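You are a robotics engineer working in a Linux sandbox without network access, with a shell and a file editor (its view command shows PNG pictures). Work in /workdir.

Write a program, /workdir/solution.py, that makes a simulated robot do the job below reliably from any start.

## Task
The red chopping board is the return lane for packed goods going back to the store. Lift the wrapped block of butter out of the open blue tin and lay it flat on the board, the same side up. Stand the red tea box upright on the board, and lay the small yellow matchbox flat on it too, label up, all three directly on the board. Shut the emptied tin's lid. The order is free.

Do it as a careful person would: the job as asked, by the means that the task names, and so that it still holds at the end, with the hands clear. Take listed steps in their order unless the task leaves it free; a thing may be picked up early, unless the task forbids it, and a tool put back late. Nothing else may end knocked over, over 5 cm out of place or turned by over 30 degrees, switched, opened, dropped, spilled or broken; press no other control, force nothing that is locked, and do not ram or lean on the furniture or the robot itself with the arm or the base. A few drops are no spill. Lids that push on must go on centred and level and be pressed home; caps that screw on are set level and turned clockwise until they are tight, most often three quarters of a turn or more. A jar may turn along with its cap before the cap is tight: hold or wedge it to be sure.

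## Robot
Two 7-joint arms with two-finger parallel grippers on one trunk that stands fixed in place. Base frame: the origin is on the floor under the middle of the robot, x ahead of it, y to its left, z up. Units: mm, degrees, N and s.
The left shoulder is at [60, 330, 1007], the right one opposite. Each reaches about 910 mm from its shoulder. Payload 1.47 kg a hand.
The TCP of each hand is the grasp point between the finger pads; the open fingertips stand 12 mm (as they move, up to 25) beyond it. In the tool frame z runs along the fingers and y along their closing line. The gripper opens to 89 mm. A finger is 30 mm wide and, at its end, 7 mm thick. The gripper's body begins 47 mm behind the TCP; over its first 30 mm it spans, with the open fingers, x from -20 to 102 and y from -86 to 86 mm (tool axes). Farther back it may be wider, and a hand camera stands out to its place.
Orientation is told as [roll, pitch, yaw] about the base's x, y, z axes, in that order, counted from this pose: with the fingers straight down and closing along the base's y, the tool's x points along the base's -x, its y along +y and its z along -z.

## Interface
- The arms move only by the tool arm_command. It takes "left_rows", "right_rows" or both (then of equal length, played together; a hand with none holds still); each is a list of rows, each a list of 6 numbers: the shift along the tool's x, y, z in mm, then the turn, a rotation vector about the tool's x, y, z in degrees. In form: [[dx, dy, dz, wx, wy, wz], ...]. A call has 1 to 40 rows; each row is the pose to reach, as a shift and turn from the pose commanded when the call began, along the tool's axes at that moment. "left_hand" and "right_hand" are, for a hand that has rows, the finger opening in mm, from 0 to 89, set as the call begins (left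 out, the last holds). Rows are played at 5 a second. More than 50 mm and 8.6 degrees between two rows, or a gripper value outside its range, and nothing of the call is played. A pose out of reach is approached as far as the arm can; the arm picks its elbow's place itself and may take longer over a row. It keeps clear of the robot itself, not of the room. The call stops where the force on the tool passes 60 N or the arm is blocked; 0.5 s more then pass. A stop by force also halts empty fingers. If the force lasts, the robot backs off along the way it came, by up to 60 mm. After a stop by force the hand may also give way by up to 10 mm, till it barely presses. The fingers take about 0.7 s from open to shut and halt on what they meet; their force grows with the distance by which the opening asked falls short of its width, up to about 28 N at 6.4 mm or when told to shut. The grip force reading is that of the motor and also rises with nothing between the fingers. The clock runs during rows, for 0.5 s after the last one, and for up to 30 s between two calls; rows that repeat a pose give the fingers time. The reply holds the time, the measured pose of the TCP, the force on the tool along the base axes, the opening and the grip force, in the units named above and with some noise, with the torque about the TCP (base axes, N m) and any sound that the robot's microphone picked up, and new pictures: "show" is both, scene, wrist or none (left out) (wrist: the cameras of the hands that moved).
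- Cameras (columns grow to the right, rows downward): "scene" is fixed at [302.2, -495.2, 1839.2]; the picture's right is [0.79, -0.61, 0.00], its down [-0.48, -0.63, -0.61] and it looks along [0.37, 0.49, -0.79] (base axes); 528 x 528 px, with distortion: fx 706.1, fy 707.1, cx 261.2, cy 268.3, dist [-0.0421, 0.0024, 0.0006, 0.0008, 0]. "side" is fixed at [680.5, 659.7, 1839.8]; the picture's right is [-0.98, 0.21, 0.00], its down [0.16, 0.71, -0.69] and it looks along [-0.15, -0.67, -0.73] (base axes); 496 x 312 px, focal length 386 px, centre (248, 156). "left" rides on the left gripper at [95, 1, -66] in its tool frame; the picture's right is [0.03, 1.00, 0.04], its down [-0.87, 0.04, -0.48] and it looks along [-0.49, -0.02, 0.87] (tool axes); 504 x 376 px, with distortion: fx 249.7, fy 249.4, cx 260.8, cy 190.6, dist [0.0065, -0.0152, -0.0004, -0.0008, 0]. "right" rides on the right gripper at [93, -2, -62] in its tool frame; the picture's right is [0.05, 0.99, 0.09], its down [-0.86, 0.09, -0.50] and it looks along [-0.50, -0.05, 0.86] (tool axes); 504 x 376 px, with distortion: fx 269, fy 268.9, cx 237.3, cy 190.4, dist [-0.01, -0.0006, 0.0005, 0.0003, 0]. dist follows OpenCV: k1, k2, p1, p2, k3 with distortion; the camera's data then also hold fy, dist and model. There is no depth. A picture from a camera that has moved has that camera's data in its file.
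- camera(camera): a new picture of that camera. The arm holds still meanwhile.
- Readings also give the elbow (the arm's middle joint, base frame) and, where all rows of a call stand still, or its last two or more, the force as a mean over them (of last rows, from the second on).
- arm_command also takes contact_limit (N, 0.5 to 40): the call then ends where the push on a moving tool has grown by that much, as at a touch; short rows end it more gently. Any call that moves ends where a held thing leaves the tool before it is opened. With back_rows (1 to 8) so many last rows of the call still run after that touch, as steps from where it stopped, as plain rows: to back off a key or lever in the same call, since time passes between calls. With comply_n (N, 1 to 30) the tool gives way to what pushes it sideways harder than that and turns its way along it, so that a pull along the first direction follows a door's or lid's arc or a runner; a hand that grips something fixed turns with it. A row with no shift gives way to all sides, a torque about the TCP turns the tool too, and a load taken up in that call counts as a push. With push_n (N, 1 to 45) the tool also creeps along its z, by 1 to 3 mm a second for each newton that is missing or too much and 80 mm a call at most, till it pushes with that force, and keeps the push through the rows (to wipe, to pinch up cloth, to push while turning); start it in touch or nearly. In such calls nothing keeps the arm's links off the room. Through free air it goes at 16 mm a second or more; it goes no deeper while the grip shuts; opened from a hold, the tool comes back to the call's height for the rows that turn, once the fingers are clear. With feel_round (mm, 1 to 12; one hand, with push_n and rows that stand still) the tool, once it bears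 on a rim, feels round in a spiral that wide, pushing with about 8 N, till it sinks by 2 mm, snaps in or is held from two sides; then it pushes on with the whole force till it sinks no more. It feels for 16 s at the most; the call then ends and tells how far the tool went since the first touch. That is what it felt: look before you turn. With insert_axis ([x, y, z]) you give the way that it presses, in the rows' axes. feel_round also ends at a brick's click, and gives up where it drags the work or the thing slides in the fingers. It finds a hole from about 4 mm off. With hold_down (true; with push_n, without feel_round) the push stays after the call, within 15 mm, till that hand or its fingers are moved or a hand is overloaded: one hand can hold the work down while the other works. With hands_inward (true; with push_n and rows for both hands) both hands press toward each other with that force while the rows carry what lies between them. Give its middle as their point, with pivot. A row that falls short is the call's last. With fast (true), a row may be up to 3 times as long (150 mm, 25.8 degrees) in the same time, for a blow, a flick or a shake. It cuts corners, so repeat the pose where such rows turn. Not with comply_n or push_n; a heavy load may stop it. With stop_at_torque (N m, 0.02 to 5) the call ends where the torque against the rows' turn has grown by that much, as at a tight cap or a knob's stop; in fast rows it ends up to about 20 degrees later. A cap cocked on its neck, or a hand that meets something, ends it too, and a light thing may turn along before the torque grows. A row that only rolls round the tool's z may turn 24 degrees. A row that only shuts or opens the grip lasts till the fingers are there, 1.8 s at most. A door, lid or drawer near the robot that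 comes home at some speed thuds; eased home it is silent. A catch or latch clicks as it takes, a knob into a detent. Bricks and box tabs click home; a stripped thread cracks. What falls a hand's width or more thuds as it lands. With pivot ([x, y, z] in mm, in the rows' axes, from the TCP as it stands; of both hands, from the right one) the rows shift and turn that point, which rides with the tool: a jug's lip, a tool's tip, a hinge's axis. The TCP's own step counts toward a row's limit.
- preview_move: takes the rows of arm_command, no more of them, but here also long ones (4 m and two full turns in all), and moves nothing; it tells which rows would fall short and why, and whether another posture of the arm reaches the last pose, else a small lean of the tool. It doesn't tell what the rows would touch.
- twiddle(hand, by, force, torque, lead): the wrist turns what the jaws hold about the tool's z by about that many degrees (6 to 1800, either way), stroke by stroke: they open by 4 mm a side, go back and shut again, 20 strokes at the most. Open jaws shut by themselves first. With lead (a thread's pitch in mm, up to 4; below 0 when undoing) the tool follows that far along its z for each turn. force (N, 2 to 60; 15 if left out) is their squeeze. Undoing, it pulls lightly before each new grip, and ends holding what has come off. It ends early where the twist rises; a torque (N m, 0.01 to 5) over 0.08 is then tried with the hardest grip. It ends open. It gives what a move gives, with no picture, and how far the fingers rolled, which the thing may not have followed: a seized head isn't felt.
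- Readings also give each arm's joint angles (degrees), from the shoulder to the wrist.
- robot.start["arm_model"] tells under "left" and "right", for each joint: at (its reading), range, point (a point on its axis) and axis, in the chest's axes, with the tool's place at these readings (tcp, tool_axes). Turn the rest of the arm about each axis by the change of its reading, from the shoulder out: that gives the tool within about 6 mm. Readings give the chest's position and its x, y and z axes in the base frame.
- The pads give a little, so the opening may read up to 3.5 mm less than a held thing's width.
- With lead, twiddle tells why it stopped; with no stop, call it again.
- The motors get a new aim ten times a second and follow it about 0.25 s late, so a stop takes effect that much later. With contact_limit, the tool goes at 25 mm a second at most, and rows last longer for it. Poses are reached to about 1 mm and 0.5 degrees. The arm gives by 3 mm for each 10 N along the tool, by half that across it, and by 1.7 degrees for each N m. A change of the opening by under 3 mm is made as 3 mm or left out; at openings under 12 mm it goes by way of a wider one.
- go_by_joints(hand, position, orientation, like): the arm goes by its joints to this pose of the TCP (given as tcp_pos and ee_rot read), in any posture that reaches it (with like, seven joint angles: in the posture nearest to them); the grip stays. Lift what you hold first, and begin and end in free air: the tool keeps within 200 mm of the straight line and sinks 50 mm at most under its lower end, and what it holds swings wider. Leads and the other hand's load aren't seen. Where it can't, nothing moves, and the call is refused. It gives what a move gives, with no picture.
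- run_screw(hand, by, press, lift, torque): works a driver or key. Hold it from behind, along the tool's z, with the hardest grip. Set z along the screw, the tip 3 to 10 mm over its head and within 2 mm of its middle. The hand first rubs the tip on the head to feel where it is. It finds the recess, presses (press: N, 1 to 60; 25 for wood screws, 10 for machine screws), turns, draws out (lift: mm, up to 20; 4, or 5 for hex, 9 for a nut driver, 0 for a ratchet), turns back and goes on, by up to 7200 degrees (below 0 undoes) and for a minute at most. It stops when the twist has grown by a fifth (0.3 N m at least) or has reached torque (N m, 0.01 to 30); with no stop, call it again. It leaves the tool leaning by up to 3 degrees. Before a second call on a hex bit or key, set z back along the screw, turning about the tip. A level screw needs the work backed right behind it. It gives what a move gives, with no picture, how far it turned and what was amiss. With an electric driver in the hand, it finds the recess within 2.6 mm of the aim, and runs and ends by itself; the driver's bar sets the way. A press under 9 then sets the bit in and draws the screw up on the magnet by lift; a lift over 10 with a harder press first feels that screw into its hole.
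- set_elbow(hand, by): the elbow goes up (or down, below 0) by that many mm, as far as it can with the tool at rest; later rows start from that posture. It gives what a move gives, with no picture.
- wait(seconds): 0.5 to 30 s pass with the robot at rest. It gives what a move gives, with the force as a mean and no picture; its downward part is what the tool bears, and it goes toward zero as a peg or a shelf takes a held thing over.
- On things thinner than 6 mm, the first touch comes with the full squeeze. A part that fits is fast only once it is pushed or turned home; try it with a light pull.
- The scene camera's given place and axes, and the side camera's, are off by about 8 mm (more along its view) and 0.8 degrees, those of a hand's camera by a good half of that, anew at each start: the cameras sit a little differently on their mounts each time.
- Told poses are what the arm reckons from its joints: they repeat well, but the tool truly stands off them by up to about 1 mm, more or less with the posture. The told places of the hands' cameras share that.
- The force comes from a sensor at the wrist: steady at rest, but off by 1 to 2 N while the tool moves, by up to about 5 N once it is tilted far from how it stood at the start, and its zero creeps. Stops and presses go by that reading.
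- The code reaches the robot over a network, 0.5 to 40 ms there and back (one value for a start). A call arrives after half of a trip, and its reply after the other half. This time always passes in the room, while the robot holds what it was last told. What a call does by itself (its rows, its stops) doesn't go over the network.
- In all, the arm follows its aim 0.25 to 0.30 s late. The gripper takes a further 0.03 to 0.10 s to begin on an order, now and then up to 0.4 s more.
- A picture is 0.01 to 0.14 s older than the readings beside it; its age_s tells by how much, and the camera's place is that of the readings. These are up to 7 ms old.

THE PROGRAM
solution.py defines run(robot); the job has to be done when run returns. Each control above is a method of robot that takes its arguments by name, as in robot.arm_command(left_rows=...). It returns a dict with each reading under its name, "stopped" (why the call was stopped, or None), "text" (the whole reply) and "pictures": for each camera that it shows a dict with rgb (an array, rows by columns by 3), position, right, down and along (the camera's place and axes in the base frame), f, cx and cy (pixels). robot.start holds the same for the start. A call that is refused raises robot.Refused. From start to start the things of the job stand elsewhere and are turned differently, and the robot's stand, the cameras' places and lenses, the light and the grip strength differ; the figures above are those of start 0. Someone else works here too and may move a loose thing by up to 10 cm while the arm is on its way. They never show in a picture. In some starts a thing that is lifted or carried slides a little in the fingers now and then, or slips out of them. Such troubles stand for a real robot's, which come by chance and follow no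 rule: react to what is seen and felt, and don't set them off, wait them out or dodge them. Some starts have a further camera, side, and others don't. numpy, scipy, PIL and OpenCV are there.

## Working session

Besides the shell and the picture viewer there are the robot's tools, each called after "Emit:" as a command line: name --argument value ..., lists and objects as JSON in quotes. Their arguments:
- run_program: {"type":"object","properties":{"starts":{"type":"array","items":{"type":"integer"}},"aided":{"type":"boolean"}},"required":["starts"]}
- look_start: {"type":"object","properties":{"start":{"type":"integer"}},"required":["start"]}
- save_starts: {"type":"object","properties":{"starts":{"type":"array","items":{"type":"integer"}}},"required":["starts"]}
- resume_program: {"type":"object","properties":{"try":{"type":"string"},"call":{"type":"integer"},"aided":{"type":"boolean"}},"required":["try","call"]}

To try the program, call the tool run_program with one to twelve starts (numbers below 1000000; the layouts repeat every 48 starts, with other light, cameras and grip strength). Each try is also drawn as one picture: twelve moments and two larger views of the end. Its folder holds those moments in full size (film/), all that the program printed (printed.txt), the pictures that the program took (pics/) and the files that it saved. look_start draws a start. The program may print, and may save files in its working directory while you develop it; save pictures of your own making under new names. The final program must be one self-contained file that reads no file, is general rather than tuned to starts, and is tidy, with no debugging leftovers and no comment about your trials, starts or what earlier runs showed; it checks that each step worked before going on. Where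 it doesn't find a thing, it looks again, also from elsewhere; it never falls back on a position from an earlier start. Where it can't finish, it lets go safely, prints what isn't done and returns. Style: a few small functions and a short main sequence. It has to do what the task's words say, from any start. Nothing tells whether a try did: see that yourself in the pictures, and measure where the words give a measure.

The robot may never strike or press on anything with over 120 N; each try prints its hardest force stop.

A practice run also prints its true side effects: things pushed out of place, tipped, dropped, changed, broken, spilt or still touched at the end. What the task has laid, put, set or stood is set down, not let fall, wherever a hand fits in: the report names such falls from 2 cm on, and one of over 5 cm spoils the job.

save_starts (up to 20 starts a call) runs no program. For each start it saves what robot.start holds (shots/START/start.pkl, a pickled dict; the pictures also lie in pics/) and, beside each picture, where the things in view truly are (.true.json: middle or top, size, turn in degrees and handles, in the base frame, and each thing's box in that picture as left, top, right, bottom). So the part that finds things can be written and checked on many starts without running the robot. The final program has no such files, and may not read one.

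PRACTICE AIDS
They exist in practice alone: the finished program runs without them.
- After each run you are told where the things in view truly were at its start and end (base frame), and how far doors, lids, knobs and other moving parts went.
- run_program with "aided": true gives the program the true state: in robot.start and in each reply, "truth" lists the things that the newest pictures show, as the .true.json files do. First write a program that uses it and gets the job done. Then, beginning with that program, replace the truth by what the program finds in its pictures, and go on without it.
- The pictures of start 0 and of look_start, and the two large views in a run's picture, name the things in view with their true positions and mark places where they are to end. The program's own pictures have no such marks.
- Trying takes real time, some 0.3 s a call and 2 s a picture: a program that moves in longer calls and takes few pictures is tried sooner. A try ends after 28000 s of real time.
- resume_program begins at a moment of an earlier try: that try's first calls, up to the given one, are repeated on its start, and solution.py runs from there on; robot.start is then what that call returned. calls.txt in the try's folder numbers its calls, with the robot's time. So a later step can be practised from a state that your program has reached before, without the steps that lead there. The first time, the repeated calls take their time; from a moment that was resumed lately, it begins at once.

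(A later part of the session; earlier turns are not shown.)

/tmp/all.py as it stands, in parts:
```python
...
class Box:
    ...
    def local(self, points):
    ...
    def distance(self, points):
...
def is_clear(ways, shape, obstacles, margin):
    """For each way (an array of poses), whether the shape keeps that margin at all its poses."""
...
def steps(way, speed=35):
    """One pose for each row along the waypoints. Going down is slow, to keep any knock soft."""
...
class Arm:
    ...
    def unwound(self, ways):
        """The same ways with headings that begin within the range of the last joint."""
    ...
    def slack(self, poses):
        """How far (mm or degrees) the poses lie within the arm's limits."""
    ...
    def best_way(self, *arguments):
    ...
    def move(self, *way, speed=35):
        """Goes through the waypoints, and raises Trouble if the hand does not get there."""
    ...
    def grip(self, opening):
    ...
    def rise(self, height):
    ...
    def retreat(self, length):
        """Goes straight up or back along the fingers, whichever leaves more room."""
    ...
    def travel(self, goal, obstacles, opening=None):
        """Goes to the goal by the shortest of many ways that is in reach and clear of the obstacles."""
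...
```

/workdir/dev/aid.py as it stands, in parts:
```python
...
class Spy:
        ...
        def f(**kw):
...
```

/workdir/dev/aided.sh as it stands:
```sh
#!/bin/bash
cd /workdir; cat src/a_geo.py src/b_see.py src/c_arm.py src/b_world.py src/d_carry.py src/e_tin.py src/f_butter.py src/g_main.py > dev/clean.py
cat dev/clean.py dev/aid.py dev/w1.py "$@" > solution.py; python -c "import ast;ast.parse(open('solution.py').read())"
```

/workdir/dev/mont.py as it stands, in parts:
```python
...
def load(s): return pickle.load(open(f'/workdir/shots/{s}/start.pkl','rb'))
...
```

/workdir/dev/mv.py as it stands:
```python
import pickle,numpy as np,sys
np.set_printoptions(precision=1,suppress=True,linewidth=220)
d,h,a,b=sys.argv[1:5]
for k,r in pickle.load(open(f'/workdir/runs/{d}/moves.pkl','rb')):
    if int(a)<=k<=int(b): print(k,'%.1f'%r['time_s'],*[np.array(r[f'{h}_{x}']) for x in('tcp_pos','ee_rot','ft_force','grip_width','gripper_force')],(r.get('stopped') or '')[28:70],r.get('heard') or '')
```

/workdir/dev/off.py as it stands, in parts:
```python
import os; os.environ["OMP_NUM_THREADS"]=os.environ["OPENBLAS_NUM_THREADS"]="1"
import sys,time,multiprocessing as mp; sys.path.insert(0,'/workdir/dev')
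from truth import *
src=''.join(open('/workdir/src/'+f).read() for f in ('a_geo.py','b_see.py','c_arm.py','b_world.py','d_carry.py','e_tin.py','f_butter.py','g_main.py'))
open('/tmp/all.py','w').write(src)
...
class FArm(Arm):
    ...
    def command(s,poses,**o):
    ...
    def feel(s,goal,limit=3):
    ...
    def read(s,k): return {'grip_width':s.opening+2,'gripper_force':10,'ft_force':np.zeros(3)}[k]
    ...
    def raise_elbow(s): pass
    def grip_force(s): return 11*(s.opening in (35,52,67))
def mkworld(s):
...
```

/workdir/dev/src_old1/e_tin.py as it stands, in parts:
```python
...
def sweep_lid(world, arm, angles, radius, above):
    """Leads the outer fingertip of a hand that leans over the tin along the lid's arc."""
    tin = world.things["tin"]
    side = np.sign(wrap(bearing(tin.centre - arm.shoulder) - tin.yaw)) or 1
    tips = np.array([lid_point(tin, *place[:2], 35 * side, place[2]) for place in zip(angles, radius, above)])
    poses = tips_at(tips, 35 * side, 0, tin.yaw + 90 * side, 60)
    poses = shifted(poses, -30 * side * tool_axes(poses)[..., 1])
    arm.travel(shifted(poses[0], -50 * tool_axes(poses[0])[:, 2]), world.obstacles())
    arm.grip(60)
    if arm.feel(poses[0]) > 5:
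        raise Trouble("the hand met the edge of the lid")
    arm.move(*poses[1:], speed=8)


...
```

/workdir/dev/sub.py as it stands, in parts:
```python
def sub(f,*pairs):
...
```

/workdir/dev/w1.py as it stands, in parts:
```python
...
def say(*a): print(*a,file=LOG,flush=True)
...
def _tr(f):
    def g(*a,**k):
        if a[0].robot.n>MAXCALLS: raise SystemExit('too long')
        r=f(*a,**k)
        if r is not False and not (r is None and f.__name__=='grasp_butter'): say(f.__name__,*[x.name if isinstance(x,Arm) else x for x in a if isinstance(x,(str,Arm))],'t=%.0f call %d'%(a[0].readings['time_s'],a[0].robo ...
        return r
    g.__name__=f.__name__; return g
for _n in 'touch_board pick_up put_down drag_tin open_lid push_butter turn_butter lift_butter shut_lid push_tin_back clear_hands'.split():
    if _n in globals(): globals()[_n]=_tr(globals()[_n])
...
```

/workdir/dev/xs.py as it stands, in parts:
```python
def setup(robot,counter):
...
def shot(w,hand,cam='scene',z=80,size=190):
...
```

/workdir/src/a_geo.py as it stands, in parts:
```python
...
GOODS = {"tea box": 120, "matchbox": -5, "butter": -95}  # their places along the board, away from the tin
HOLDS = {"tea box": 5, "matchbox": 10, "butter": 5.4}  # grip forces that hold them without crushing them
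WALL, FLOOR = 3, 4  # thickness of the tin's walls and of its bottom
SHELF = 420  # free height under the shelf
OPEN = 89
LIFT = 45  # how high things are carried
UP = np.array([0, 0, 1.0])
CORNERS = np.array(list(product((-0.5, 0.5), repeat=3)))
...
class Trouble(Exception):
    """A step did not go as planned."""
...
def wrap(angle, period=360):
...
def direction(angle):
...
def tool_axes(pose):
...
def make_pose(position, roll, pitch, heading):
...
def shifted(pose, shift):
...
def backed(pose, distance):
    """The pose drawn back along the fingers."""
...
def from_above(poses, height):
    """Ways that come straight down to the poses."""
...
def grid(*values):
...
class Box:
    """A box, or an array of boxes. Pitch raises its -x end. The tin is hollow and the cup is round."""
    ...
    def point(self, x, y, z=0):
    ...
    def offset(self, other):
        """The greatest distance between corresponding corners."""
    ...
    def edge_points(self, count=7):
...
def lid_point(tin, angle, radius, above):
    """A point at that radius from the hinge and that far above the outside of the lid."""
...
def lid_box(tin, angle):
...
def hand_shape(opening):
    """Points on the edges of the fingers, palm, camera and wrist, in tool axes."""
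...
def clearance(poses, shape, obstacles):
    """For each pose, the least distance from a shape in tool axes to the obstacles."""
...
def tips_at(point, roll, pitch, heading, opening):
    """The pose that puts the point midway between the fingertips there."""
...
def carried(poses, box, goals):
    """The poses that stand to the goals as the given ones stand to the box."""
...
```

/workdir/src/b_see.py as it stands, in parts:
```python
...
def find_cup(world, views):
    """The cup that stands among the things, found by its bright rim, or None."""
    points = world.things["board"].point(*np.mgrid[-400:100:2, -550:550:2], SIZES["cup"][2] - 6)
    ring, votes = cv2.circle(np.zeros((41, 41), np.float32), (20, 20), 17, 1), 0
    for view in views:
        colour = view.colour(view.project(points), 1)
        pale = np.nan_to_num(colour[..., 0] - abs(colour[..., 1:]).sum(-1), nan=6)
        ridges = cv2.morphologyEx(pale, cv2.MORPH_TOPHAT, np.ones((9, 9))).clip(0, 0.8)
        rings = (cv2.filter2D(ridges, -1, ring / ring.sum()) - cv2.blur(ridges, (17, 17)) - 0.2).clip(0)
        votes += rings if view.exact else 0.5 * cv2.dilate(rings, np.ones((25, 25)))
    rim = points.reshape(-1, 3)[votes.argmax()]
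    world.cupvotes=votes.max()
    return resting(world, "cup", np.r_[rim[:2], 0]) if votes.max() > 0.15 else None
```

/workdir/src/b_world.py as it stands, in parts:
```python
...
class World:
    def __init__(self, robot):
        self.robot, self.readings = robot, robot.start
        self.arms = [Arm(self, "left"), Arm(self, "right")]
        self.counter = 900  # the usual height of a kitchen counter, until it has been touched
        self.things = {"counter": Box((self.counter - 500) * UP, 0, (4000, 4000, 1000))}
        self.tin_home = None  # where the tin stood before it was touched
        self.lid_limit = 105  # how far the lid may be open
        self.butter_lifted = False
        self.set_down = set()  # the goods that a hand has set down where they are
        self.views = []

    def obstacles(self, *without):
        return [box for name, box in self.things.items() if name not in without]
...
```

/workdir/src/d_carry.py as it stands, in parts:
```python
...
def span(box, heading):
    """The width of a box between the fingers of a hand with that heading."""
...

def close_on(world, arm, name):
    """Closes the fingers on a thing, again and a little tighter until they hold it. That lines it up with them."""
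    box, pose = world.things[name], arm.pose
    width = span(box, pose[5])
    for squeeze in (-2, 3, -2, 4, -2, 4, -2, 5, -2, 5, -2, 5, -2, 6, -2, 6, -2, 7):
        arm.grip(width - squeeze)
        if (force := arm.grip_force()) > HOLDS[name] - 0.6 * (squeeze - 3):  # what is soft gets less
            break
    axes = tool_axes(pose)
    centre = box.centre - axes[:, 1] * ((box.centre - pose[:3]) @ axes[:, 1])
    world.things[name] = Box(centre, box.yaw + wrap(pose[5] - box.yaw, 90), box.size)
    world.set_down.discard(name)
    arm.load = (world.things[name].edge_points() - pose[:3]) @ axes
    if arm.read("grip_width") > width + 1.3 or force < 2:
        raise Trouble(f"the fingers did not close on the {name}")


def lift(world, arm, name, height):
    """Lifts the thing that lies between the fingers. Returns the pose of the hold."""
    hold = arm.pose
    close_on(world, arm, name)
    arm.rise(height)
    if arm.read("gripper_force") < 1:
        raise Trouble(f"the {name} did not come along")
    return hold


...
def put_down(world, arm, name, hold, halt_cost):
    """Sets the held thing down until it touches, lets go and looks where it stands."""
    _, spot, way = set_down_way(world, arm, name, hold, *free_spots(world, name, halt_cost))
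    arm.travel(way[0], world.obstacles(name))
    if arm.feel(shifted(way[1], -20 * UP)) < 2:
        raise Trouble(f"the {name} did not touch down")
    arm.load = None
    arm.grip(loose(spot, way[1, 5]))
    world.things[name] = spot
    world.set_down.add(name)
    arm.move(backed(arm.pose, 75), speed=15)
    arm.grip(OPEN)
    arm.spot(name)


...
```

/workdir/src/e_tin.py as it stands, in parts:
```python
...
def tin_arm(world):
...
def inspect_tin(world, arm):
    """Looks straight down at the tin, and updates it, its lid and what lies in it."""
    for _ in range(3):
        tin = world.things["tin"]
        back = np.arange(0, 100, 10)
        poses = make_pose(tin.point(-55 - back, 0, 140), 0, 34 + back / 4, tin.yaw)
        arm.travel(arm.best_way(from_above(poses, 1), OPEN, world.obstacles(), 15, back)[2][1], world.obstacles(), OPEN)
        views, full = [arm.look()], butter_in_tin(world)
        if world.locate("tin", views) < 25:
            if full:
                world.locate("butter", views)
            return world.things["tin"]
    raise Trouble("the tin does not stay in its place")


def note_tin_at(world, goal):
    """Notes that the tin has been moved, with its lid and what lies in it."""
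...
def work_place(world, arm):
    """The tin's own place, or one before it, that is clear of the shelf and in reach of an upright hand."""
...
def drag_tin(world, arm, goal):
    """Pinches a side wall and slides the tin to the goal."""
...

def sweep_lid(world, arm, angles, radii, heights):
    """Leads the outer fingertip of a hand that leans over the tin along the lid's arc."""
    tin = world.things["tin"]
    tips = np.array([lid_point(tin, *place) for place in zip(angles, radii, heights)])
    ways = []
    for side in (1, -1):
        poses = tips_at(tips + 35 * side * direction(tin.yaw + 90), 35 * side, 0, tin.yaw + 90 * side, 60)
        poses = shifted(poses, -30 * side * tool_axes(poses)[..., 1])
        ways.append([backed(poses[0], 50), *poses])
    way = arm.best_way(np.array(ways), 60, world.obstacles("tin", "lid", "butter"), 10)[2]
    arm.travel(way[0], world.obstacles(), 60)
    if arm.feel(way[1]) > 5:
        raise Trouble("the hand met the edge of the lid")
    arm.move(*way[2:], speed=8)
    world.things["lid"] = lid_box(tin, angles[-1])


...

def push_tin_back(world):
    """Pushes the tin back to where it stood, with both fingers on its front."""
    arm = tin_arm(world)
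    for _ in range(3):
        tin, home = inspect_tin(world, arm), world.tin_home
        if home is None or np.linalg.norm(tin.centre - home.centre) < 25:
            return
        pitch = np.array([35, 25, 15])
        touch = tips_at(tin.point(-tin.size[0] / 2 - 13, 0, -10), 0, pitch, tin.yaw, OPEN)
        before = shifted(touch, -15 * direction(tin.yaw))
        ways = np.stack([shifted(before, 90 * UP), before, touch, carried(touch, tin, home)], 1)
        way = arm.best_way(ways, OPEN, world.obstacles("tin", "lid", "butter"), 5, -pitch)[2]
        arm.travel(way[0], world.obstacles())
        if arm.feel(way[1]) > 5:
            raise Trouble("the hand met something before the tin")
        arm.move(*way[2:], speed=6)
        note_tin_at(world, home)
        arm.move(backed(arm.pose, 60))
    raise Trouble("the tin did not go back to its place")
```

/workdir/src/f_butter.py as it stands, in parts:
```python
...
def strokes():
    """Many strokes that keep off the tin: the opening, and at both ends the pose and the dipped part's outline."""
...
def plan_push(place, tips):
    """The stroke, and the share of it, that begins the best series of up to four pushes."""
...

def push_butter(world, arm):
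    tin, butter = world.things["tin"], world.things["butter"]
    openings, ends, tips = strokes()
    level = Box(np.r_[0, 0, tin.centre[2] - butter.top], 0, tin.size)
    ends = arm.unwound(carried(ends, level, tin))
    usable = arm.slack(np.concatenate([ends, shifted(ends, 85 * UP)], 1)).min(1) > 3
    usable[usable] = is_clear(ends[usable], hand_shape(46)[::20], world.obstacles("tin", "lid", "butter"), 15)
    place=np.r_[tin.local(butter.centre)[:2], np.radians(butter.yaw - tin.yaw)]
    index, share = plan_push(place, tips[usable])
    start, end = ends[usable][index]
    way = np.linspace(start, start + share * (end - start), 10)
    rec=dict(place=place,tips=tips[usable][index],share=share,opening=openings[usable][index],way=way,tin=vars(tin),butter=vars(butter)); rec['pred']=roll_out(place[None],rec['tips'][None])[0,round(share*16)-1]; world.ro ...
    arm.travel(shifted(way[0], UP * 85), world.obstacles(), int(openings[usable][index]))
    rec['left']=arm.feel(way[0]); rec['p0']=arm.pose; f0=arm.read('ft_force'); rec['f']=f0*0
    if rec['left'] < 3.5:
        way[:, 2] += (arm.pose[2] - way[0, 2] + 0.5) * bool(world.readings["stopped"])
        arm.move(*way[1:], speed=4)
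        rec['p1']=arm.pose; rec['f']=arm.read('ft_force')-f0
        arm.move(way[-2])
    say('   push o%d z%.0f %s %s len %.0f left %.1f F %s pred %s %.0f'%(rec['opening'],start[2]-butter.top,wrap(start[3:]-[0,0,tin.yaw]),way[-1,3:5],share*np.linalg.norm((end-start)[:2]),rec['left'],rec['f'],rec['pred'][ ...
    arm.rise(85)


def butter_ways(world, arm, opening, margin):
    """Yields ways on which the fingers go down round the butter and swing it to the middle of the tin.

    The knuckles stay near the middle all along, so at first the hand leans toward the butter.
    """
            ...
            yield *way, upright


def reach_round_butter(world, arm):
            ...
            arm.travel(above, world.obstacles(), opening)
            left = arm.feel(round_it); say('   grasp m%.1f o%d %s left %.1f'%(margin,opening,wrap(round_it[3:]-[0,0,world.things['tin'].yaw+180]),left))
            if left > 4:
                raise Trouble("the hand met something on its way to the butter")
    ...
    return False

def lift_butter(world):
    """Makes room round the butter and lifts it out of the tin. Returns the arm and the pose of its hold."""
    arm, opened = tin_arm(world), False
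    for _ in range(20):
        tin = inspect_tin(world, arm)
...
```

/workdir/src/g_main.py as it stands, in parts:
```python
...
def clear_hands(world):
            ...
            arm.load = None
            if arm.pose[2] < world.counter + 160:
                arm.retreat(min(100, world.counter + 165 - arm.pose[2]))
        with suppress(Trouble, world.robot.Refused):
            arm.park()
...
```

```bash
cd /workdir && cat > /tmp/p.py <<'E'
import sys; sys.path.insert(0,'/workdir/dev')
from sub import sub
sub('a_geo.py',('HOLDS = {"tea box": 5, "matchbox": 10, "butter": 5.4}  # grip forces that hold them without crushing them',
 'SQUEEZES = {"tea box": 4, "matchbox": 3, "butter": 6}  # how far under their widths the fingers are told to close'),
 ('OPEN = 89\n','OPEN = 89\nLEAN = 35  # how far the hand leans over the tin when it works the lid\n'))
sub('b_world.py',('        self.views = []\n\n    def obstacles','        self.lost = dict.fromkeys(GOODS, 0)  # how often they were taken but not set down\n        self.views = []\n\n    def obstacles'))
s=open('/workdir/src/d_carry.py').read()
a=s.index('def close_on'); b=s.index('def lift(')
s=s[:a]+'''def close_on(world, arm, name):
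    """Closes the fingers on a thing, which lines it up with them. If it is soft or was lost, they close tighter."""
    box, pose = world.things[name], arm.pose
    width = span(box, pose[5])
    for extra in (0, 2, 3, 4):
        if extra:
            arm.grip(width + 6)
        arm.grip(width - SQUEEZES[name] - extra)
        if (force := arm.grip_force()) > 7.5 + 2 * world.lost[name] - extra:
            break
    axes = tool_axes(pose)
    centre = box.centre - axes[:, 1] * ((box.centre - pose[:3]) @ axes[:, 1])
    world.things[name] = Box(centre, box.yaw + wrap(pose[5] - box.yaw, 90), box.size)
    world.set_down.discard(name)
    world.lost[name] += 1
    arm.load = (world.things[name].edge_points() - pose[:3]) @ axes
    if arm.read("grip_width") > width + 8 or force < 2:
        raise Trouble(f"the fingers did not close on the {name}")


'''+s[b:]
s=s.replace("    world.set_down.add(name)\n","    world.set_down.add(name)\n    world.lost[name] -= 1\n")
open('/workdir/src/d_carry.py','w').write(s)
s=open('/workdir/src/e_tin.py').read()
a=s.index('def sweep_lid'); b=s.index('def push_tin_back')
s=s[:a]+'''def leaning(tin, side, points, openings):
    """Poses of a hand that leans over the tin with its fingertips round the points, but beside the lid's tab."""
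    return tips_at(points + 35 * side * direction(tin.yaw + 90), LEAN * side, 0, tin.yaw + 90 * side, openings)


def sweep_lid(world, arm, angles, radii, heights):
    """Leads the outer fingertip along the lid's arc."""
    tin, ways = world.things["tin"], []
    for side in (1, -1):
        poses = leaning(tin, side, lid_point(tin, *np.array([angles, radii, heights])), 60)
        poses = shifted(poses, -30 * side * tool_axes(poses)[..., 1])
        ways.append([backed(poses[0], 50), *poses])
    way = arm.best_way(np.array(ways), 60, world.obstacles("tin", "lid", "butter"), 10)[2]
    arm.travel(way[0], world.obstacles(), 60)
    if arm.feel(way[1]) > 5:
        raise Trouble("the hand met the edge of the lid")
    arm.move(*way[2:], speed=8)
    world.things["lid"] = lid_box(tin, angles[-1])


def open_lid(world, arm):
    sweep_lid(world, arm, (min(world.things["lid"].pitch, 88), 103), (105, 105), (-25, -10))
    arm.move(backed(arm.pose, 50))


def fold_lid(world, arm):
    """Shuts the lid half way and slides the tin home by it.

    A push on the upright lid may only slide the empty tin. So the fingers close on its edge bit by bit,
    which turns it until it lies flat between them.
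    """
    tin, ways = world.things["tin"], []
    angles = np.r_[np.arange(world.things["lid"].pitch, 93 - LEAN, -8), 90 - LEAN]
    cos, sin, _ = direction(angles - angles[-1]).T
    points, openings = lid_point(tin, angles, 132 - 16 / cos - 16 * cos, 16 * sin - 2), (32 * sin + 4) / cos
    goals = [world.tin_home or tin, tin]
    for goal, side in product(goals, (1, -1)):
        first, poses = leaning(tin, side, points[0], 75), leaning(tin, side, points, openings[:, None])
        ways.append([backed(first, 60), first, *poses, carried(poses[-1], tin, goal)])
    obstacles = world.obstacles("tin", "lid", "butter")
    _, index, way = arm.best_way(np.array(ways), 75, obstacles, 10, np.array([0, 0, 99, 99]))
    arm.travel(way[0], world.obstacles(), 75)
    if arm.feel(way[1]) > 5:
        raise Trouble("the hand met the edge of the lid")
    for pose, angle, opening in zip(way[2:], angles, [*np.ceil(openings[:-1]), 0]):
        arm.command(steps([arm.pose, pose], 8))
        arm.grip(int(opening))
        world.things["lid"] = lid_box(tin, angle)
    if not 1 < arm.read("grip_width") < 12:
        raise Trouble("the fingers did not close on the lid")
    arm.move(way[-1], speed=8)
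    note_tin_at(world, goals[index // 2])
    arm.grip(30)
    arm.move(backed(arm.pose, 55), speed=15)


def shut_lid(world):
    """Swings the lid down and presses it, harder each time, until its catch holds it."""
    arm = tin_arm(world)
    for force in (10, 25, 40):
        tin = inspect_tin(world, arm)
        if world.things["lid"].pitch > 65:
            if tin.offset(place := work_place(world, arm)) > 25:
                drag_tin(world, arm, place)
                inspect_tin(world, arm)
            fold_lid(world, arm)
            inspect_tin(world, arm)
        angles = np.linspace(world.things["lid"].pitch, 0, 8)
        sweep_lid(world, arm, angles, 110 + 0.08 * angles, 10 + 0.2 * angles)
        arm.feel(shifted(arm.pose, -35 * UP), limit=force)
        arm.rise(60)
        inspect_tin(world, arm)
        if world.things["lid"].pitch < 2:
            world.lid_limit = 0
            return
    raise Trouble("the lid does not stay shut")


'''+s[b:]
open('/workdir/src/e_tin.py','w').write(s)
sub('e_tin.py',('''        back = np.arange(0, 100, 10)
        poses = make_pose(tin.point(-55 - back, 0, 140), 0, 34 + back / 4, tin.yaw)
        arm.travel(arm.best_way(from_above(poses, 1), OPEN, world.obstacles(), 15, back)[2][1], world.obstacles(), OPEN)
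''','''        back, turn = grid(range(0, 100, 10), range(-45, 46, 15))
        position = tin.centre + 140 * UP - (55 + back[:, None]) * direction(tin.yaw + turn)
        ways = from_above(make_pose(position, 0, 34 + back / 4, tin.yaw + turn), 1)
        way = arm.best_way(ways, OPEN, world.obstacles(), 15, back + 3 * abs(turn))[2]
        arm.travel(way[1], world.obstacles(), OPEN)
'''))
sub('g_main.py',('''            if arm.pose[2] < world.counter + 160:
                arm.retreat(min(100, world.counter + 165 - arm.pose[2]))
''','''            lack = world.counter + 165 - arm.pose[2]
            if lack > 5 or clearance(arm.pose, hand_shape(arm.opening), world.obstacles()) < 15:
                arm.retreat(np.clip(lack, 50, 100))
'''))
E
python /tmp/p.py; sed -i "s/    def grip_force(s): return 11\*(s.opening in (35,52,67))/    def grip_force(s): return 11/" dev/off.py
grep -n "push \|rel" runs/052_start48/trace.txt | sed -n 1,40p; python dev/mv.py 052_start48 right 100 116
```

```text
10:   see butter #11 s0.83 moved 0 err [13.9  2.7 -2. ] -1.1 BAD rel [ 9.1 -6.9] 60
16:   see butter #11 s1.13 moved 2 err [13.6  1.7 -0.2] -1.3 BAD rel [10.1 -7.8] 60
32:   see butter #21 s1.14 moved 1 err [13.7  2.5 -0.2] -1.2 BAD rel [ 8.7 -6.3] 60
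46:   see butter #28 s1.14 moved 15 err [ 0.1 -0.1 -0.2] 0.1 rel [  0.6 -10. ] 62
49:   see butter #29 s1.22 moved 2 err [ 0.5 -0.3 -0.2] -0.2 rel [-0.1 -9.7] 62
52:   see butter #30 s1.22 moved 1 err [ 0.2  0.1 -0.2] 0.2 rel [-0.4 -9.7] 62
53:   push o0 z20 [ 14.   0. 170.] [24.5  0. ] len 27 left 4.4 F [-0. -0.  0.] pred [ 10.1 -13.8] 52
56:   see butter #31 s1.22 moved 0 err [ 0.1 -0.2 -0.2] 0.2 rel [-0.4 -9.8] 62
57:   push o46 z21 [  7.   0. -80.] [13.6  0. ] len 24 left 5.2 F [-0. -0.  0.] pred [4.1 2. ] 54
60:   see butter #32 s1.22 moved 1 err [-0.3 -0.3 -0.2] 0.1 rel [-1.  -9.9] 62
61:   push o0 z20 [ 14.   0. 170.] [24.5  0. ] len 27 left 4.5 F [0. 0. 0.] pred [  9.6 -14. ] 51
64:   see butter #33 s1.22 moved 1 err [ 0.1 -0.4 -0.2] 0.9 rel [-1.1 -9.8] 62
65:   push o0 z20 [ 14.   0. 170.] [24.5  0. ] len 27 left 4.3 F [-0.  0.  0.] pred [  9.5 -14. ] 51
68:   see butter #34 s1.21 moved 1 err [-0.4 -0.1 -0.2] -0.0 rel [-1.1 -9.9] 62
69:   push o0 z20 [ 14.   0. 170.] [24.5  0. ] len 27 left 4.4 F [-0. -0.  0.] pred [  9.6 -14.1] 51
72:   see butter #35 s1.22 moved 0 err [-0.4  0.  -0.2] 0.8 rel [-1.  -9.9] 62
73:   push o46 z21 [  7.   0. 160.] [7. 0.] len 24 left 0.4 F [-0.3 -0.1 -0.1] pred [  7.1 -12.9] 54
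76:   see butter #36 s1.14 moved 14 err [-1.   0.2 -0.2] 1.3 rel [  5.9 -13.1] 55
77:   push o46 z28 [ 21.   0. -70.] [21.  0.] len 28 left 3.0 F [ 0.3 -0.2 -0.3] pred [7.6 1.7] 43
80:   see butter #37 s1.21 moved 3 err [-0.2 -0.3 -0.2] 0.6 rel [  6.5 -11.5] 54
81:   push o0 z21 [ -28.    0. -140.] [-3.9  0. ] len 26 left 0.4 F [-1.5  0.6 -0.6] pred [-8.3  6.6] 47
84:   see butter #38 s1.05 moved 29 err [ 0.2  0.2 -0.2] 1.2 rel [-6.8  5.2] 47
100 219.0 [ 678.7 -263.3  997.9] [  0.3  25.1 174.5] [ 1.1 -0.5  0.1] 30.0 0.0  
101 220.9 [ 678.8 -263.4  998.9] [  0.2  25.2 174.5] [ 0.9 -1.  -0.5] 2.8 25.2  
102 223.3 [ 609.3 -255.9  998.9] [  0.3  25.2 174.5] [ 1.5 -1.2 -0.7] 2.8 25.5  
103 225.0 [ 609.3 -255.8  998.9] [  0.2  25.2 174.5] [ 1.4 -0.8 -0.6] 30.0 0.1  
104 226.3 [ 608.9 -255.8 1054.3] [  0.2  25.2 174.5] [ 1.  -0.8  0.2] 30.0 0.1  
105 227.9 [ 572.2 -178.2 1091.7] [  0.1  33.7 173.9] [ 1.7 -1.   0.7] 30.0 0.1  
106 229.8 [ 572.6 -179.1 1091.4] [  0.1  33.7 173.9] [ 1.7 -1.   0.5] 88.4 0.0  
108 236.6 [ 602.2 -146.4 1149.4] [ 35.1   0.  -95. ] [ 1.3 -1.1  0.3] 88.4 0.1  
109 237.3 [ 603.1 -145.8 1149.2] [ 35.1   0.1 -95.1] [ 1.6 -1.3  0.2] 88.4 0.1  
110 239.2 [ 603.1 -145.7 1148.5] [ 35.1   0.1 -95.1] [ 1.4 -1.   0.1] 59.6 0.0  
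111 241.8 [ 631.4 -149.1 1108.1] [ 35.    0.  -94.7] [ 1.8 -0.9  0. ] 59.6 0.1  
112 243.5 [ 673.8 -152.9 1107.7] [ 34.9   0.  -95.2] [ 2.  -0.9  0.1] 59.6 0.1  
113 244.5 [ 644.9 -150.  1148.1] [ 35.    0.1 -95.2] [ 2.  -1.1 -0.3] 59.6 0.0  
114 249.8 [ 571.3 -179.3 1092.4] [  0.2  34.1 175.3] [ 1.4 -1.   0. ] 59.6 0.1  
115 250.5 [ 572.9 -179.3 1092.5] [ -0.3  33.7 174.6] [ 1.6 -1.1  0.1] 59.6 0.0  
116 252.3 [ 572.8 -179.4 1091.6] [ -0.3  33.8 174.6] [ 1.5 -1.3  0.1] 88.4 0.1  
```

```bash
cd /workdir/dev && timeout 550 python t3.py 2>&1 | tail -40
```

```text
0 yaw -6 t:L30[-25 120] m:L15[-40 -15] b:R0[-190 -150] b:L15[ -40 -105] pull 75 rows 756 minx [201, 201] 3s
1 yaw 54 t:L30[-25 120] m:L15[-40 -15] b:L1[-190 -120] b:L15[ -40 -105] pull 75 rows 702 minx [39, 201] 3s
2 yaw 33 t:L30[-25 120] m:L15[-40 -15] b:L1[-190  -90] b:L15[ -40 -105] pull 75 rows 702 minx [69, 201] 3s
3 yaw 7 t:L30[ 20 120] m:L15[-55 -15] b:R1[-190 -105] b:R15[ -40 -105] pull 75 rows 705 minx [201, 201] 2s
4 yaw 1 t:L45[-25 120] m:L15[-40 -15] b:R0[-190 -120] b:L30[ -25 -105] pull 118 rows 771 minx [201, 201] 2s
5 yaw 2 t:L30[-25 120] m:L30[-40 -15] b:R0[-190 -135] b:L15[ -25 -105] pull 75 rows 789 minx [201, 201] 3s
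6 yaw 51 t:L30[-25 120] m:L15[-40 -15] b:L1[-190 -105] b:L15[ -40 -105] pull 75 rows 681 minx [155, 201] 2s
8 yaw 3 t:L30[-10 120] m:L15[-40 -15] b:R0[-190 -120] b:L30[ -25 -105] pull 75 rows 769 minx [201, 201] 3s
9 yaw -12 t:L30[-25 120] m:L30[-40 -15] b:R0[-190 -120] b:L30[ -40 -105] pull 75 rows 742 minx [201, 191] 3s
10 yaw -7 t:L30[-25 120] m:L30[-40 -15] b:R0[-190 -105] b:L30[ -40 -105] pull 75 rows 751 minx [192, 201] 2s
11 yaw -12 t:L30[-25 120] m:L30[-40 -15] b:R0[-190 -120] b:R30[ -40 -105] pull 76 rows 696 minx [196, 201] 2s
12 yaw 9 t:L30[-25 120] m:L15[-40 -15] b:R1[-190 -150] b:L15[ -40 -105] pull 81 rows 772 minx [201, 195] 2s
13 yaw 7 t:L30[-25 120] m:L45[-40 -15] b:R0[-190 -150] b:L30[ -40 -105] pull 75 rows 756 minx [185, 201] 2s
14 yaw -42 t:R45[-25 120] m:R15[-40 -15] b:R0[-190 -105] b:R30[ 20 -90] pull 75 rows 696 minx [201, 200] 2s
15 yaw -3 t:L30[ 20 120] m:L15[-40 -15] b:R0[-190  -90] b:L15[ -40 -105] pull 75 rows 754 minx [201, 201] 3s
16 yaw -1 t:L30[-25 120] m:L45[-40 -15] b:R0[-190 -120] b:L30[ -40 -105] pull 83 rows 762 minx [201, 201] 2s
17 yaw -9 t:L30[ 20 120] m:L15[-40 -15] b:R0[-190 -150] b:L15[ -25 -105] pull 75 rows 770 minx [201, 201] 2s
18 yaw -18 t:L15[-25 120] m:L15[-40 -15] b:R0[-190 -120] b:R30[ -40 -105] pull 76 rows 692 minx [201, 201] 2s
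19 yaw -38 t:R30[-25 120] m:R15[-40 -15] b:R0[-190  -75] b:R30[ 20 -90] pull 75 rows 682 minx [201, 122] 2s
20 yaw 5 t:L30[-25 120] m:L30[-40 -15] b:R0[-190 -150] b:L30[ -40 -105] pull 75 rows 749 minx [201, 201] 2s
21 yaw 0 t:L30[-25 120] m:L0[-55 -15] b:R0[-190 -150] b:L15[ -40 -105] pull 75 rows 760 minx [201, 201] 3s
22 yaw 12 t:L30[ 20 120] m:L15[-40 -15] b:R0[-190 -150] b:L15[ -25 -105] pull 75 rows 748 minx [197, 194] 3s
23 yaw 6 t:L30[-25 120] m:L15[-40 -15] b:R0[-190 -150] b:L15[ -40 -105] pull 75 rows 759 minx [199, 201] 2s
24 yaw -22 t:L30[-25 120] m:L30[-40 -15] b:R0[-190  -90] b:L30[ -40 -105] pull 75 rows 765 minx [194, 201] 2s
25 yaw -20 t:L30[-25 120] m:L30[-40 -15] b:R0[-190  -90] b:R15[ -40 -105] pull 75 rows 670 minx [201, 201] 2s
26 yaw 6 t:L30[-25 120] m:L30[-40 -15] b:R0[-190 -120] b:L30[ -40 -105] pull 75 rows 759 minx [201, 194] 3s
27 yaw 14 t:L15[-25 120] m:L15[-40 -15] b:R0[-190 -120] b:L15[ -40 -105] pull 75 rows 755 minx [201, 201] 2s
28 yaw 12 t:L15[-25 120] m:L15[-40 -15] b:R0[-190 -135] b:L30[ -25 -105] pull 75 rows 735 minx [181, 201] 3s
29 yaw -1 t:R45[-190   75] t:L45[-25 120] m:L30[-40 -15] b:R1[-190 -150] b:L30[ -40 -105] pull 113 rows 833 minx [201, 201] 3s
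30 yaw -2 t:L30[-25 120] m:L30[-40 -15] b:R0[-190 -135] b:R30[ -40 -105] pull 92 rows 693 minx [201, 198] 2s
31 yaw -56 t:R30[-25 120] m:R15[-40 -15] b:R0[-190 -105] b:R30[ 20 -90] pull 75 rows 689 minx [201, 132] 3s
32 yaw 5 t:L30[-25 120] m:L15[-40 -15] b:R1[-190 -135] b:L15[ -40 -105] pull 75 rows 778 minx [201, 201] 2s
33 yaw 10 t:L30[-25 120] m:L15[-40 -15] b:R1[-190 -120] b:L0[ -40 -105] pull 93 rows 760 minx [201, 201] 2s
34 yaw 1 t:L15[-25 120] m:L15[-40 -15] b:R0[-190  -90] b:L30[ -25 -105] pull 75 rows 767 minx [200, 201] 2s
35 yaw 7 t:L15[-25 120] m:L15[-40 -15] b:R0[-190 -105] b:R45[   5 -105] pull 114 rows 695 minx [201, 201] 2s
```

```bash
cd /workdir && python dev/mv.py 052_start48 right 117 160 | cut -c1-140; cat > /tmp/q.py <<'E'
exec(open('/workdir/dev/off.py').read())
import pickle
M=pickle.load(open('/workdir/runs/052_start48/moves.pkl','rb'))
for k,r in M:
    if k==-1:
        tin=Box(**r['tin']); b=Box(**r['butter']); sh=hand_shape(int(r['opening']))
        for p in (r['p0'],r['way'][0]):
            pts=p[:3]+sh@tool_axes(p).T; d=tin.distance(pts); i=d.argmin(); lid=lid_box(tin,102)
            print('left %.1f tin %.1f'%(r['left'],d[i]),sh[i].round(),tin.local(pts[i]).round(),'butter %.1f lid %.1f'%(b.distance(pts).min(),lid.distance(pts).min()),end=' | ')
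        print()
E
python /tmp/q.py
```

```text
118 259.5 [ 595.4 -149.9 1060.3] [ 10.1   9.3 -62.9] [-0.4  0.3  1. ] 88.4 0.0  
119 262.1 [ 603.7 -138.6 1046.9] [ 13.9   0.1 -15.1] [-0.5  0.1  0. ] 88.4 0.1  
120 264.2 [ 603.7 -138.3 1046.8] [ 13.9   0.1 -15.1] [-0.6 -0.2  0. ] 0.0 23.1  
121 268.4 [ 604.2 -139.2  966.1] [ 13.8   0.2 -15.1] [-0.6 -0.3  1.1] 0.0 23.0 d): the force on the tool changed by as mu 
122 269.3 [ 604.4 -139.3  966.4] [ 13.9  -0.1 -15.1] [-0.2 -0.3  0.4] 0.0 23.1 ): the force on the tool changed by as muc 
123 271.1 [ 604.  -139.5 1051. ] [ 14.   -0.2 -15.1] [-0.5 -0.1  0. ] 0.0 22.4  
124 276.4 [ 581.5 -167.8 1080.8] [   3.6   24.5 -137.4] [ 0.4 -0.6  0.3] 0.0 22.8  
125 279.0 [ 571.2 -178.3 1090.9] [  0.  34. 175.] [ 1.7 -0.8  0.3] 0.0 22.8  
126 281.1 [ 571.  -178.2 1091.3] [  0.1  34.  175. ] [ 1.5 -1.2  0.3] 88.8 0.1  
128 287.1 [ 548.3 -214.2 1047.6] [ 7.2  0.3 95.3] [-0.7  0.1  0. ] 88.8 0.1  
129 289.0 [ 548.3 -214.2 1047.7] [ 7.2  0.3 95.3] [-0.8  0.1  0.1] 46.0 0.1  
130 293.3 [ 549.1 -214.4  968.5] [ 6.8  0.1 94.8] [-0.4  0.1  0.5] 46.0 0.0 d): the force on the tool changed by as mu 
131 294.4 [ 548.9 -213.7  967.8] [ 7.  -0.4 94.8] [-0.7 -0.3  0.5] 46.0 0.1 ): the force on the tool changed by as muc 
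132 296.1 [ 548.8 -213.2 1052.1] [ 7.  -0.4 94.8] [-0.2  0.1  0.1] 46.0 0.0  
133 300.6 [ 571.2 -179.1 1092.5] [  0.4  34.1 175.4] [ 1.5 -1.3  0.1] 46.0 0.0  
134 302.8 [ 571.2 -179.1 1092.4] [  0.4  34.1 175.4] [ 1.6 -1.3  0. ] 88.8 0.0  
136 309.6 [ 595.2 -150.3 1059. ] [ 10.    9.7 -62.7] [-0.6 -0.3  0.1] 88.8 0.0  
137 312.1 [ 605.  -138.5 1047.7] [ 14.3  -0.1 -15.2] [-0.4 -0.2  0.3] 88.8 0.1  
138 314.3 [ 605.  -138.5 1047.7] [ 14.3  -0.1 -15.2] [-0.5 -0.2  0.3] 0.0 23.2  
139 318.7 [ 603.9 -139.4  966.1] [ 13.8   0.3 -14.7] [-0.4 -0.2  1. ] 0.0 22.8 d): the force on the tool changed by as mu 
140 319.7 [ 604.2 -139.8  966.5] [ 14.1  -0.1 -15.2] [0.3 0.1 0.5] 0.0 22.6 ): the force on the tool changed by as muc 
141 321.4 [ 603.7 -139.3 1050.4] [ 13.9   0.1 -14.8] [-0.8 -0.4 -0.3] 0.0 22.8  
142 326.8 [ 580.1 -168.1 1080.4] [   3.9   24.4 -137.2] [ 1.2 -0.5  0.3] 0.0 23.0  
143 329.3 [ 573.2 -178.1 1092.6] [ -0.1  34.2 174.9] [ 1.5 -0.9  0.4] 0.0 23.0  
144 331.5 [ 572.9 -178.1 1092.7] [ -0.1  34.2 174.9] [ 1.4 -0.9  0.4] 88.8 0.1  
146 338.2 [ 594.7 -150.2 1059.3] [  9.9   9.6 -63. ] [-0.2 -0.1  0.2] 88.8 0.0  
147 340.8 [ 603.8 -138.7 1046.7] [ 14.    0.  -15.1] [-0.1 -0.3  0.4] 88.8 0.0  
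148 342.9 [ 604.1 -139.2 1046.7] [ 14.   0. -15.] [-0.5 -0.2 -0.1] 0.0 20.9  
149 347.1 [ 603.9 -139.5  966.3] [ 13.9   0.  -15. ] [-0.4 -0.3  0.4] 0.0 20.8 d): the force on the tool changed by as mu 
150 348.0 [ 604.3 -139.5  966.3] [ 13.9   0.  -15. ] [-0.1  0.1  1.1] 0.0 21.0 ): the force on the tool changed by as muc 
151 349.8 [ 603.6 -139.7 1051.6] [ 13.9   0.  -15. ] [-0.1  0.2  0.5] 0.0 20.9  
152 355.1 [ 580.3 -168.  1079.8] [   3.7   24.6 -137.6] [ 0.7 -0.8  0. ] 0.0 20.7  
153 357.6 [ 570.9 -179.1 1092.1] [  0.1  34.1 175.1] [ 1.7 -1.   0.3] 0.0 21.3  
154 359.8 [ 571.  -179.1 1092.1] [  0.1  34.1 175.1] [ 1.8 -1.   0.4] 88.8 0.1  
156 366.5 [ 595.3 -150.  1059.2] [  9.9   9.6 -62.9] [-0.5 -0.4  0.5] 88.8 0.2  
157 369.1 [ 604.4 -138.8 1047.9] [ 14.   -0.1 -15.3] [-0.2 -0.4 -0.1] 88.8 0.0  
158 371.2 [ 604.4 -138.8 1047.9] [ 14.   -0.1 -15.3] [-0.1 -0.4 -0.1] 0.0 22.8  
159 375.5 [ 604.8 -138.5  966.3] [ 13.9   0.  -15.3] [-0.5  0.   0.7] 0.0 23.0 d): the force on the tool changed by as mu 
160 376.5 [ 604.9 -138.5  966.4] [ 14.   -0.1 -15.3] [-0.6 -0.3  0.4] 0.0 22.9 ): the force on the tool changed by as muc 
left 4.4 tin 4.9 [ 21. -50. -53.] [-57. -15.  54.] butter 3.6 lid 41.5 | left 4.4 tin 3.0 [ 12.  37. -35.] [-33.  71.  53.] butter 1.9 lid 40.7 | 
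left 5.2 tin 4.4 [-16. -23.  23.] [-58. -18. -10.] butter -0.5 lid 63.0 | left 5.2 tin 3.9 [-16. -23.  23.] [-58. -18. -15.] butter -0.2 lid 62.5 | 
left 4.5 tin 4.4 [ 21. -50. -53.] [-58. -15.  54.] butter 3.4 lid 41.9 | left 4.5 tin 3.0 [ 12.  37. -35.] [-33.  71.  53.] butter 1.4 lid 40.7 | 
left 4.3 tin 5.1 [ 13.  33. -34.] [-34.  68.  55.] butter 3.2 lid 41.1 | left 4.3 tin 3.0 [ 12.  37. -35.] [-33.  71.  53.] butter 1.5 lid 40.7 | 
left 4.4 tin 5.0 [ 21. -50. -53.] [-57. -14.  54.] butter 3.4 lid 41.3 | left 4.4 tin 3.0 [ 12.  37. -35.] [-33.  71.  53.] butter 1.4 lid 40.7 | 
left 0.4 tin 3.4 [-15.  20. -40.] [ 2. 78. 52.] butter 5.0 lid 32.7 | left 0.4 tin 3.6 [-15.  20. -40.] [ 1. 79. 53.] butter 4.9 lid 32.9 | 
left 3.0 tin 3.6 [-16. -23.  23.] [-58. -20.  -9.] butter 0.3 lid 43.9 | left 3.0 tin 3.6 [-16. -23.  23.] [-58. -21.  -8.] butter 0.8 lid 44.4 | 
left 0.4 tin 6.2 [ 90.  16. -59.] [-65. -66.  56.] butter 1.8 lid 7.2 | left 0.4 tin 6.0 [ 90.  16. -59.] [-64. -66.  56.] butter 2.1 lid 6.8 | 
```

```bash
cd /workdir && cat > /tmp/p.py <<'E'
import sys; sys.path.insert(0,'/workdir/dev')
from sub import sub
s=open('/workdir/src/f_butter.py').read()
a=s.index('def push_butter'); b=s.index('def butter_ways')
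s=s[:a]+'''def choose_push(world, arm, blocked):
    """The opening and the way for the next push. It does not begin near any of the blocked poses."""
    tin, butter = world.things["tin"], world.things["butter"]
    openings, ends, tips = strokes()
    ends = arm.unwound(carried(ends, Box((tin.centre[2] - butter.top) * UP, 0, tin.size), tin))
    usable = arm.slack(np.concatenate([ends, shifted(ends, 85 * UP)], 1)).min(1) > 3
    for pose in blocked:
        usable &= (abs(ends[:, 0] - pose) > [4, 4, 4, 5, 5, 15]).any(1)
    usable[usable] = is_clear(ends[usable], hand_shape(46)[::20], world.obstacles("tin", "lid", "butter"), 15)
    index, share = plan_push(np.r_[tin.local(butter.centre)[:2], np.radians(butter.yaw - tin.yaw)], tips[usable])
    start, end = ends[usable][index]
    return int(openings[usable][index]), np.linspace(start, start + share * (end - start), 10)


def push_butter(world, arm, opening, way):
    """Dips a finger beside the butter and pushes it. Returns whether the finger got down."""
    if clearance(way[0], hand_shape(opening), [world.things["butter"]]) < 1:
        return False
    arm.travel(shifted(way[0], UP * 85), world.obstacles(), opening)
    down = arm.feel(way[0]) < 3.5
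    if down:
        way = shifted(way, (arm.pose[2] - way[0, 2] + 0.5) * bool(world.readings["stopped"]) * UP)
        arm.move(*way[1:], speed=4)
        arm.move(way[-2])
    arm.rise(85)
    return down


'''+s[b:]
open('/workdir/src/f_butter.py','w').write(s)
sub('f_butter.py',('''            left = arm.feel(round_it); say('   grasp m%.1f o%d %s left %.1f'%(margin,opening,wrap(round_it[3:]-[0,0,world.things['tin'].yaw+180]),left))
            if left > 4:''','''            if arm.feel(round_it) > 4:'''),
('''    arm, opened = tin_arm(world), False
    for _ in range(20):''','''    arm, opened, blocked = tin_arm(world), False, []
    for _ in range(25):'''),
('''            push_butter(world, arm)
''','''            opening, way = choose_push(world, arm, blocked)
            if not push_butter(world, arm, opening, way):
                blocked.append(way[0])
'''))
sub('e_tin.py',('''    arm.grip(30)
    arm.move(backed(arm.pose, 55), speed=15)
''','''    arm.grip(60)
'''),('''            fold_lid(world, arm)
            inspect_tin(world, arm)
''','''            fold_lid(world, arm)
'''))
sub('b_see.py',("    world.cupvotes=votes.max()\n",""))
sub('/workdir/dev/w1.py',("if r is not False and not (r is None and f.__name__=='grasp_butter'): say(f.__name__,","if f.__name__!='reach_round_butter' or r: say(f.__name__+('_x' if f.__name__=='push_butter' and not r else ''),"),("push_butter turn_butter lift_butter","push_butter reach_round_butter fold_lid lift_butter"))
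E
python /tmp/p.py; cat dev/tr.py; cat > dev/x6.py <<'E'
def _run(robot):
    w=setup(robot,895); arm=tin_arm(w); tin=inspect_tin(w,arm); w.tin_home=replace(tin,centre=tin.point(75,0)); 
    w.things['shelf'].centre+=75*direction(tin.yaw)
    print('home',w.tin_home.centre,tin.yaw)
    g=arm.grip; n=[0]
    def grip(o):
        g(o); print(o,arm.read('grip_width'),arm.read('gripper_force'),arm.read('ft_force'),w.readings['stopped']); n[0]+=1
        if o==75 or o==0 or 20<o<30 or (o==60 and len(ims)<4): shot(w,'right')
    arm.grip=grip
    shut_lid(w); shot(w,'right'); print(w.things['tin'])
E
dev/aided.sh dev/xs.py dev/x6.py
```

```text
# compact summary of traces
import sys,re,glob
for d in sorted(sum((glob.glob(f'/workdir/runs/{a}' if '_' in a else f'/workdir/runs/{a}_*') for a in sys.argv[1:]),[])):
    o=[]; rel=''
    for l in open(d+'/trace.txt'):
        w=l.split()
        if ' rel ' in l: rel='(%d,%d,%d)'%tuple(map(float,re.findall(r'-?[\d.]+',l.split(' rel ')[1])))
        if 'FAILED' in l and any(x[0] in 'UO' for x in o): o.append('!'+re.sub(' +',' ',' '.join(w[1:])))
        elif w[0]=='push': o.append(rel+('p' if float(l.split('left ')[1].split()[0])<3.5 else 'x'))
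        elif w[0]=='grasp': o.append(rel+'G')
        elif w[0]=='grip': o.append(w[1][0]+'/'.join(w[-3:]))
        elif w[0] in ('pick_up','put_down','drag_tin','open_lid','shut_lid','push_tin_back','clear_hands'): o.append(dict(pick_up='U',put_down='D',drag_tin='drag',open_lid='O',shut_lid='S',push_tin_back='B',clear_hands='CLEAR'+w[-1])[w[0]])
    print(d.split('/')[-1],*o)
```

Emit:
resume_program --try "052_start51" --call 356 --aided true

```text
start 51: the program ran to its end; ended at 826 s after 55 calls; force stops 0; side effects: none; picture: runs/058_start51/film.png
truly, at the start (base frame, mm): butter middle [682.0, -317.0, 917.0], turned -117.0 degrees; chopping board middle [768.0, -11.0, 901.0], turned -178.0 degrees; tea box middle [539.0, -27.0, 955.0], turned 95.0 degrees; matchbox middle [587.0, 218.0, 903.0], turned 4.0 degrees; pantry tin lid middle [743.0, -305.0, 1062.0], turned to 79.6 degrees (shut 0.0, open 105.0); mate cup middle [529.0, 329.0, 943.0], turned -138.0 degrees
truly, at the end (base frame, mm): butter middle [728.0, -113.0, 925.0], turned -28.0 degrees; chopping board middle [769.0, -11.0, 901.0], turned -178.0 degrees; tea box middle [615.0, 26.0, 964.0], turned 124.0 degrees; matchbox middle [785.0, -37.0, 915.0], turned -133.0 degrees; pantry tin lid middle [688.0, -310.0, 1003.0], turned to 2.6 degrees (shut 0.0, open 105.0); pantry tin middle [689.0, -310.0, 945.0], turned -83.0 degrees; mate cup middle [529.0, 329.0, 943.0], turned -138.0 degrees; straw tin lid middle [954.0, -326.0, 1102.0], turned 131.0 degrees; straw tin middle [954.0, -326.0, 995.0], turned 131.0 degrees; thermos flask middle [943.0, -448.0, 1033.0], turned 144.0 degrees; matchbox tray middle [785.0, -37.0, 913.0], slid to 0.0 (shut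 0.0, open 38.0); kettle lid middle [625.0, 585.0, 1045.0], turned -127.0 degrees; lid middle [909.0, -564.0, 1019.0], turned -103.0 degrees; glass bowl middle [958.0, -159.0, 946.0], turned -111.0 degrees; storage jar middle [909.0, -564.0, 959.0], turned -103.0 degrees; lid middle [794.0, -676.0, 1039.0], turned -105.0 degrees
truly, parts that move: pantry tin lid turns from 0 (shut) to 105 (open) degrees: 79.6 at the start, 2.5 to 102.4 on the way, 2.6 at the end; matchbox tray slides from 0 (shut) to 38 (open) mm: 0 at the start, 0 to 0 on the way, 0 at the end; gas cooker oven knob turns from 0 (shut) to 210 (open) degrees: 0 at the start, 0 to 0 on the way, 0 at the end
home [ 687.  -310.4  945. ] 6.692012401131356
89 88.9 0.0 [-0.4 -0.2 -0.3] None
75 74.8 0.0 [-0.4 -0.4 -0.4] None
43 42.9 0.0 [-0.3 -0.2 -0.3] None
33 41.1 0.2 [-0.2 -0.3 -0.8] stopped in row 4 (right hand): the held thing left the tool; the commanded pose is now the measured one
26 22.0 2.2 [-0.5 -0.1  0.7] stopped in row 2 (right hand): the held thing left the tool; the commanded pose is now the measured one
20 20.0 0.2 [-0.4 -0.2 -0.3] None
14 14.3 1.1 [-0.3 -0.5 -0.6] None
10 9.9 0.6 [-0.4 -0.4 -0.2] None
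0 7.9 26.2 [-0.3 -0.5  2. ] None
60 60.5 0.0 [-0.4 -0.2 -0.3] None
60 60.5 0.1 [-0.3 -0.2 -0.7] None
89 88.9 0.0 [ 0.1 -0.3 -0.3] None
Box(centre=array([ 687.9, -308.5,  945. ]), yaw=np.float64(6.540760080036241), size=(130, 150, 100), pitch=0, name='tin')
t=826 calls 55
```

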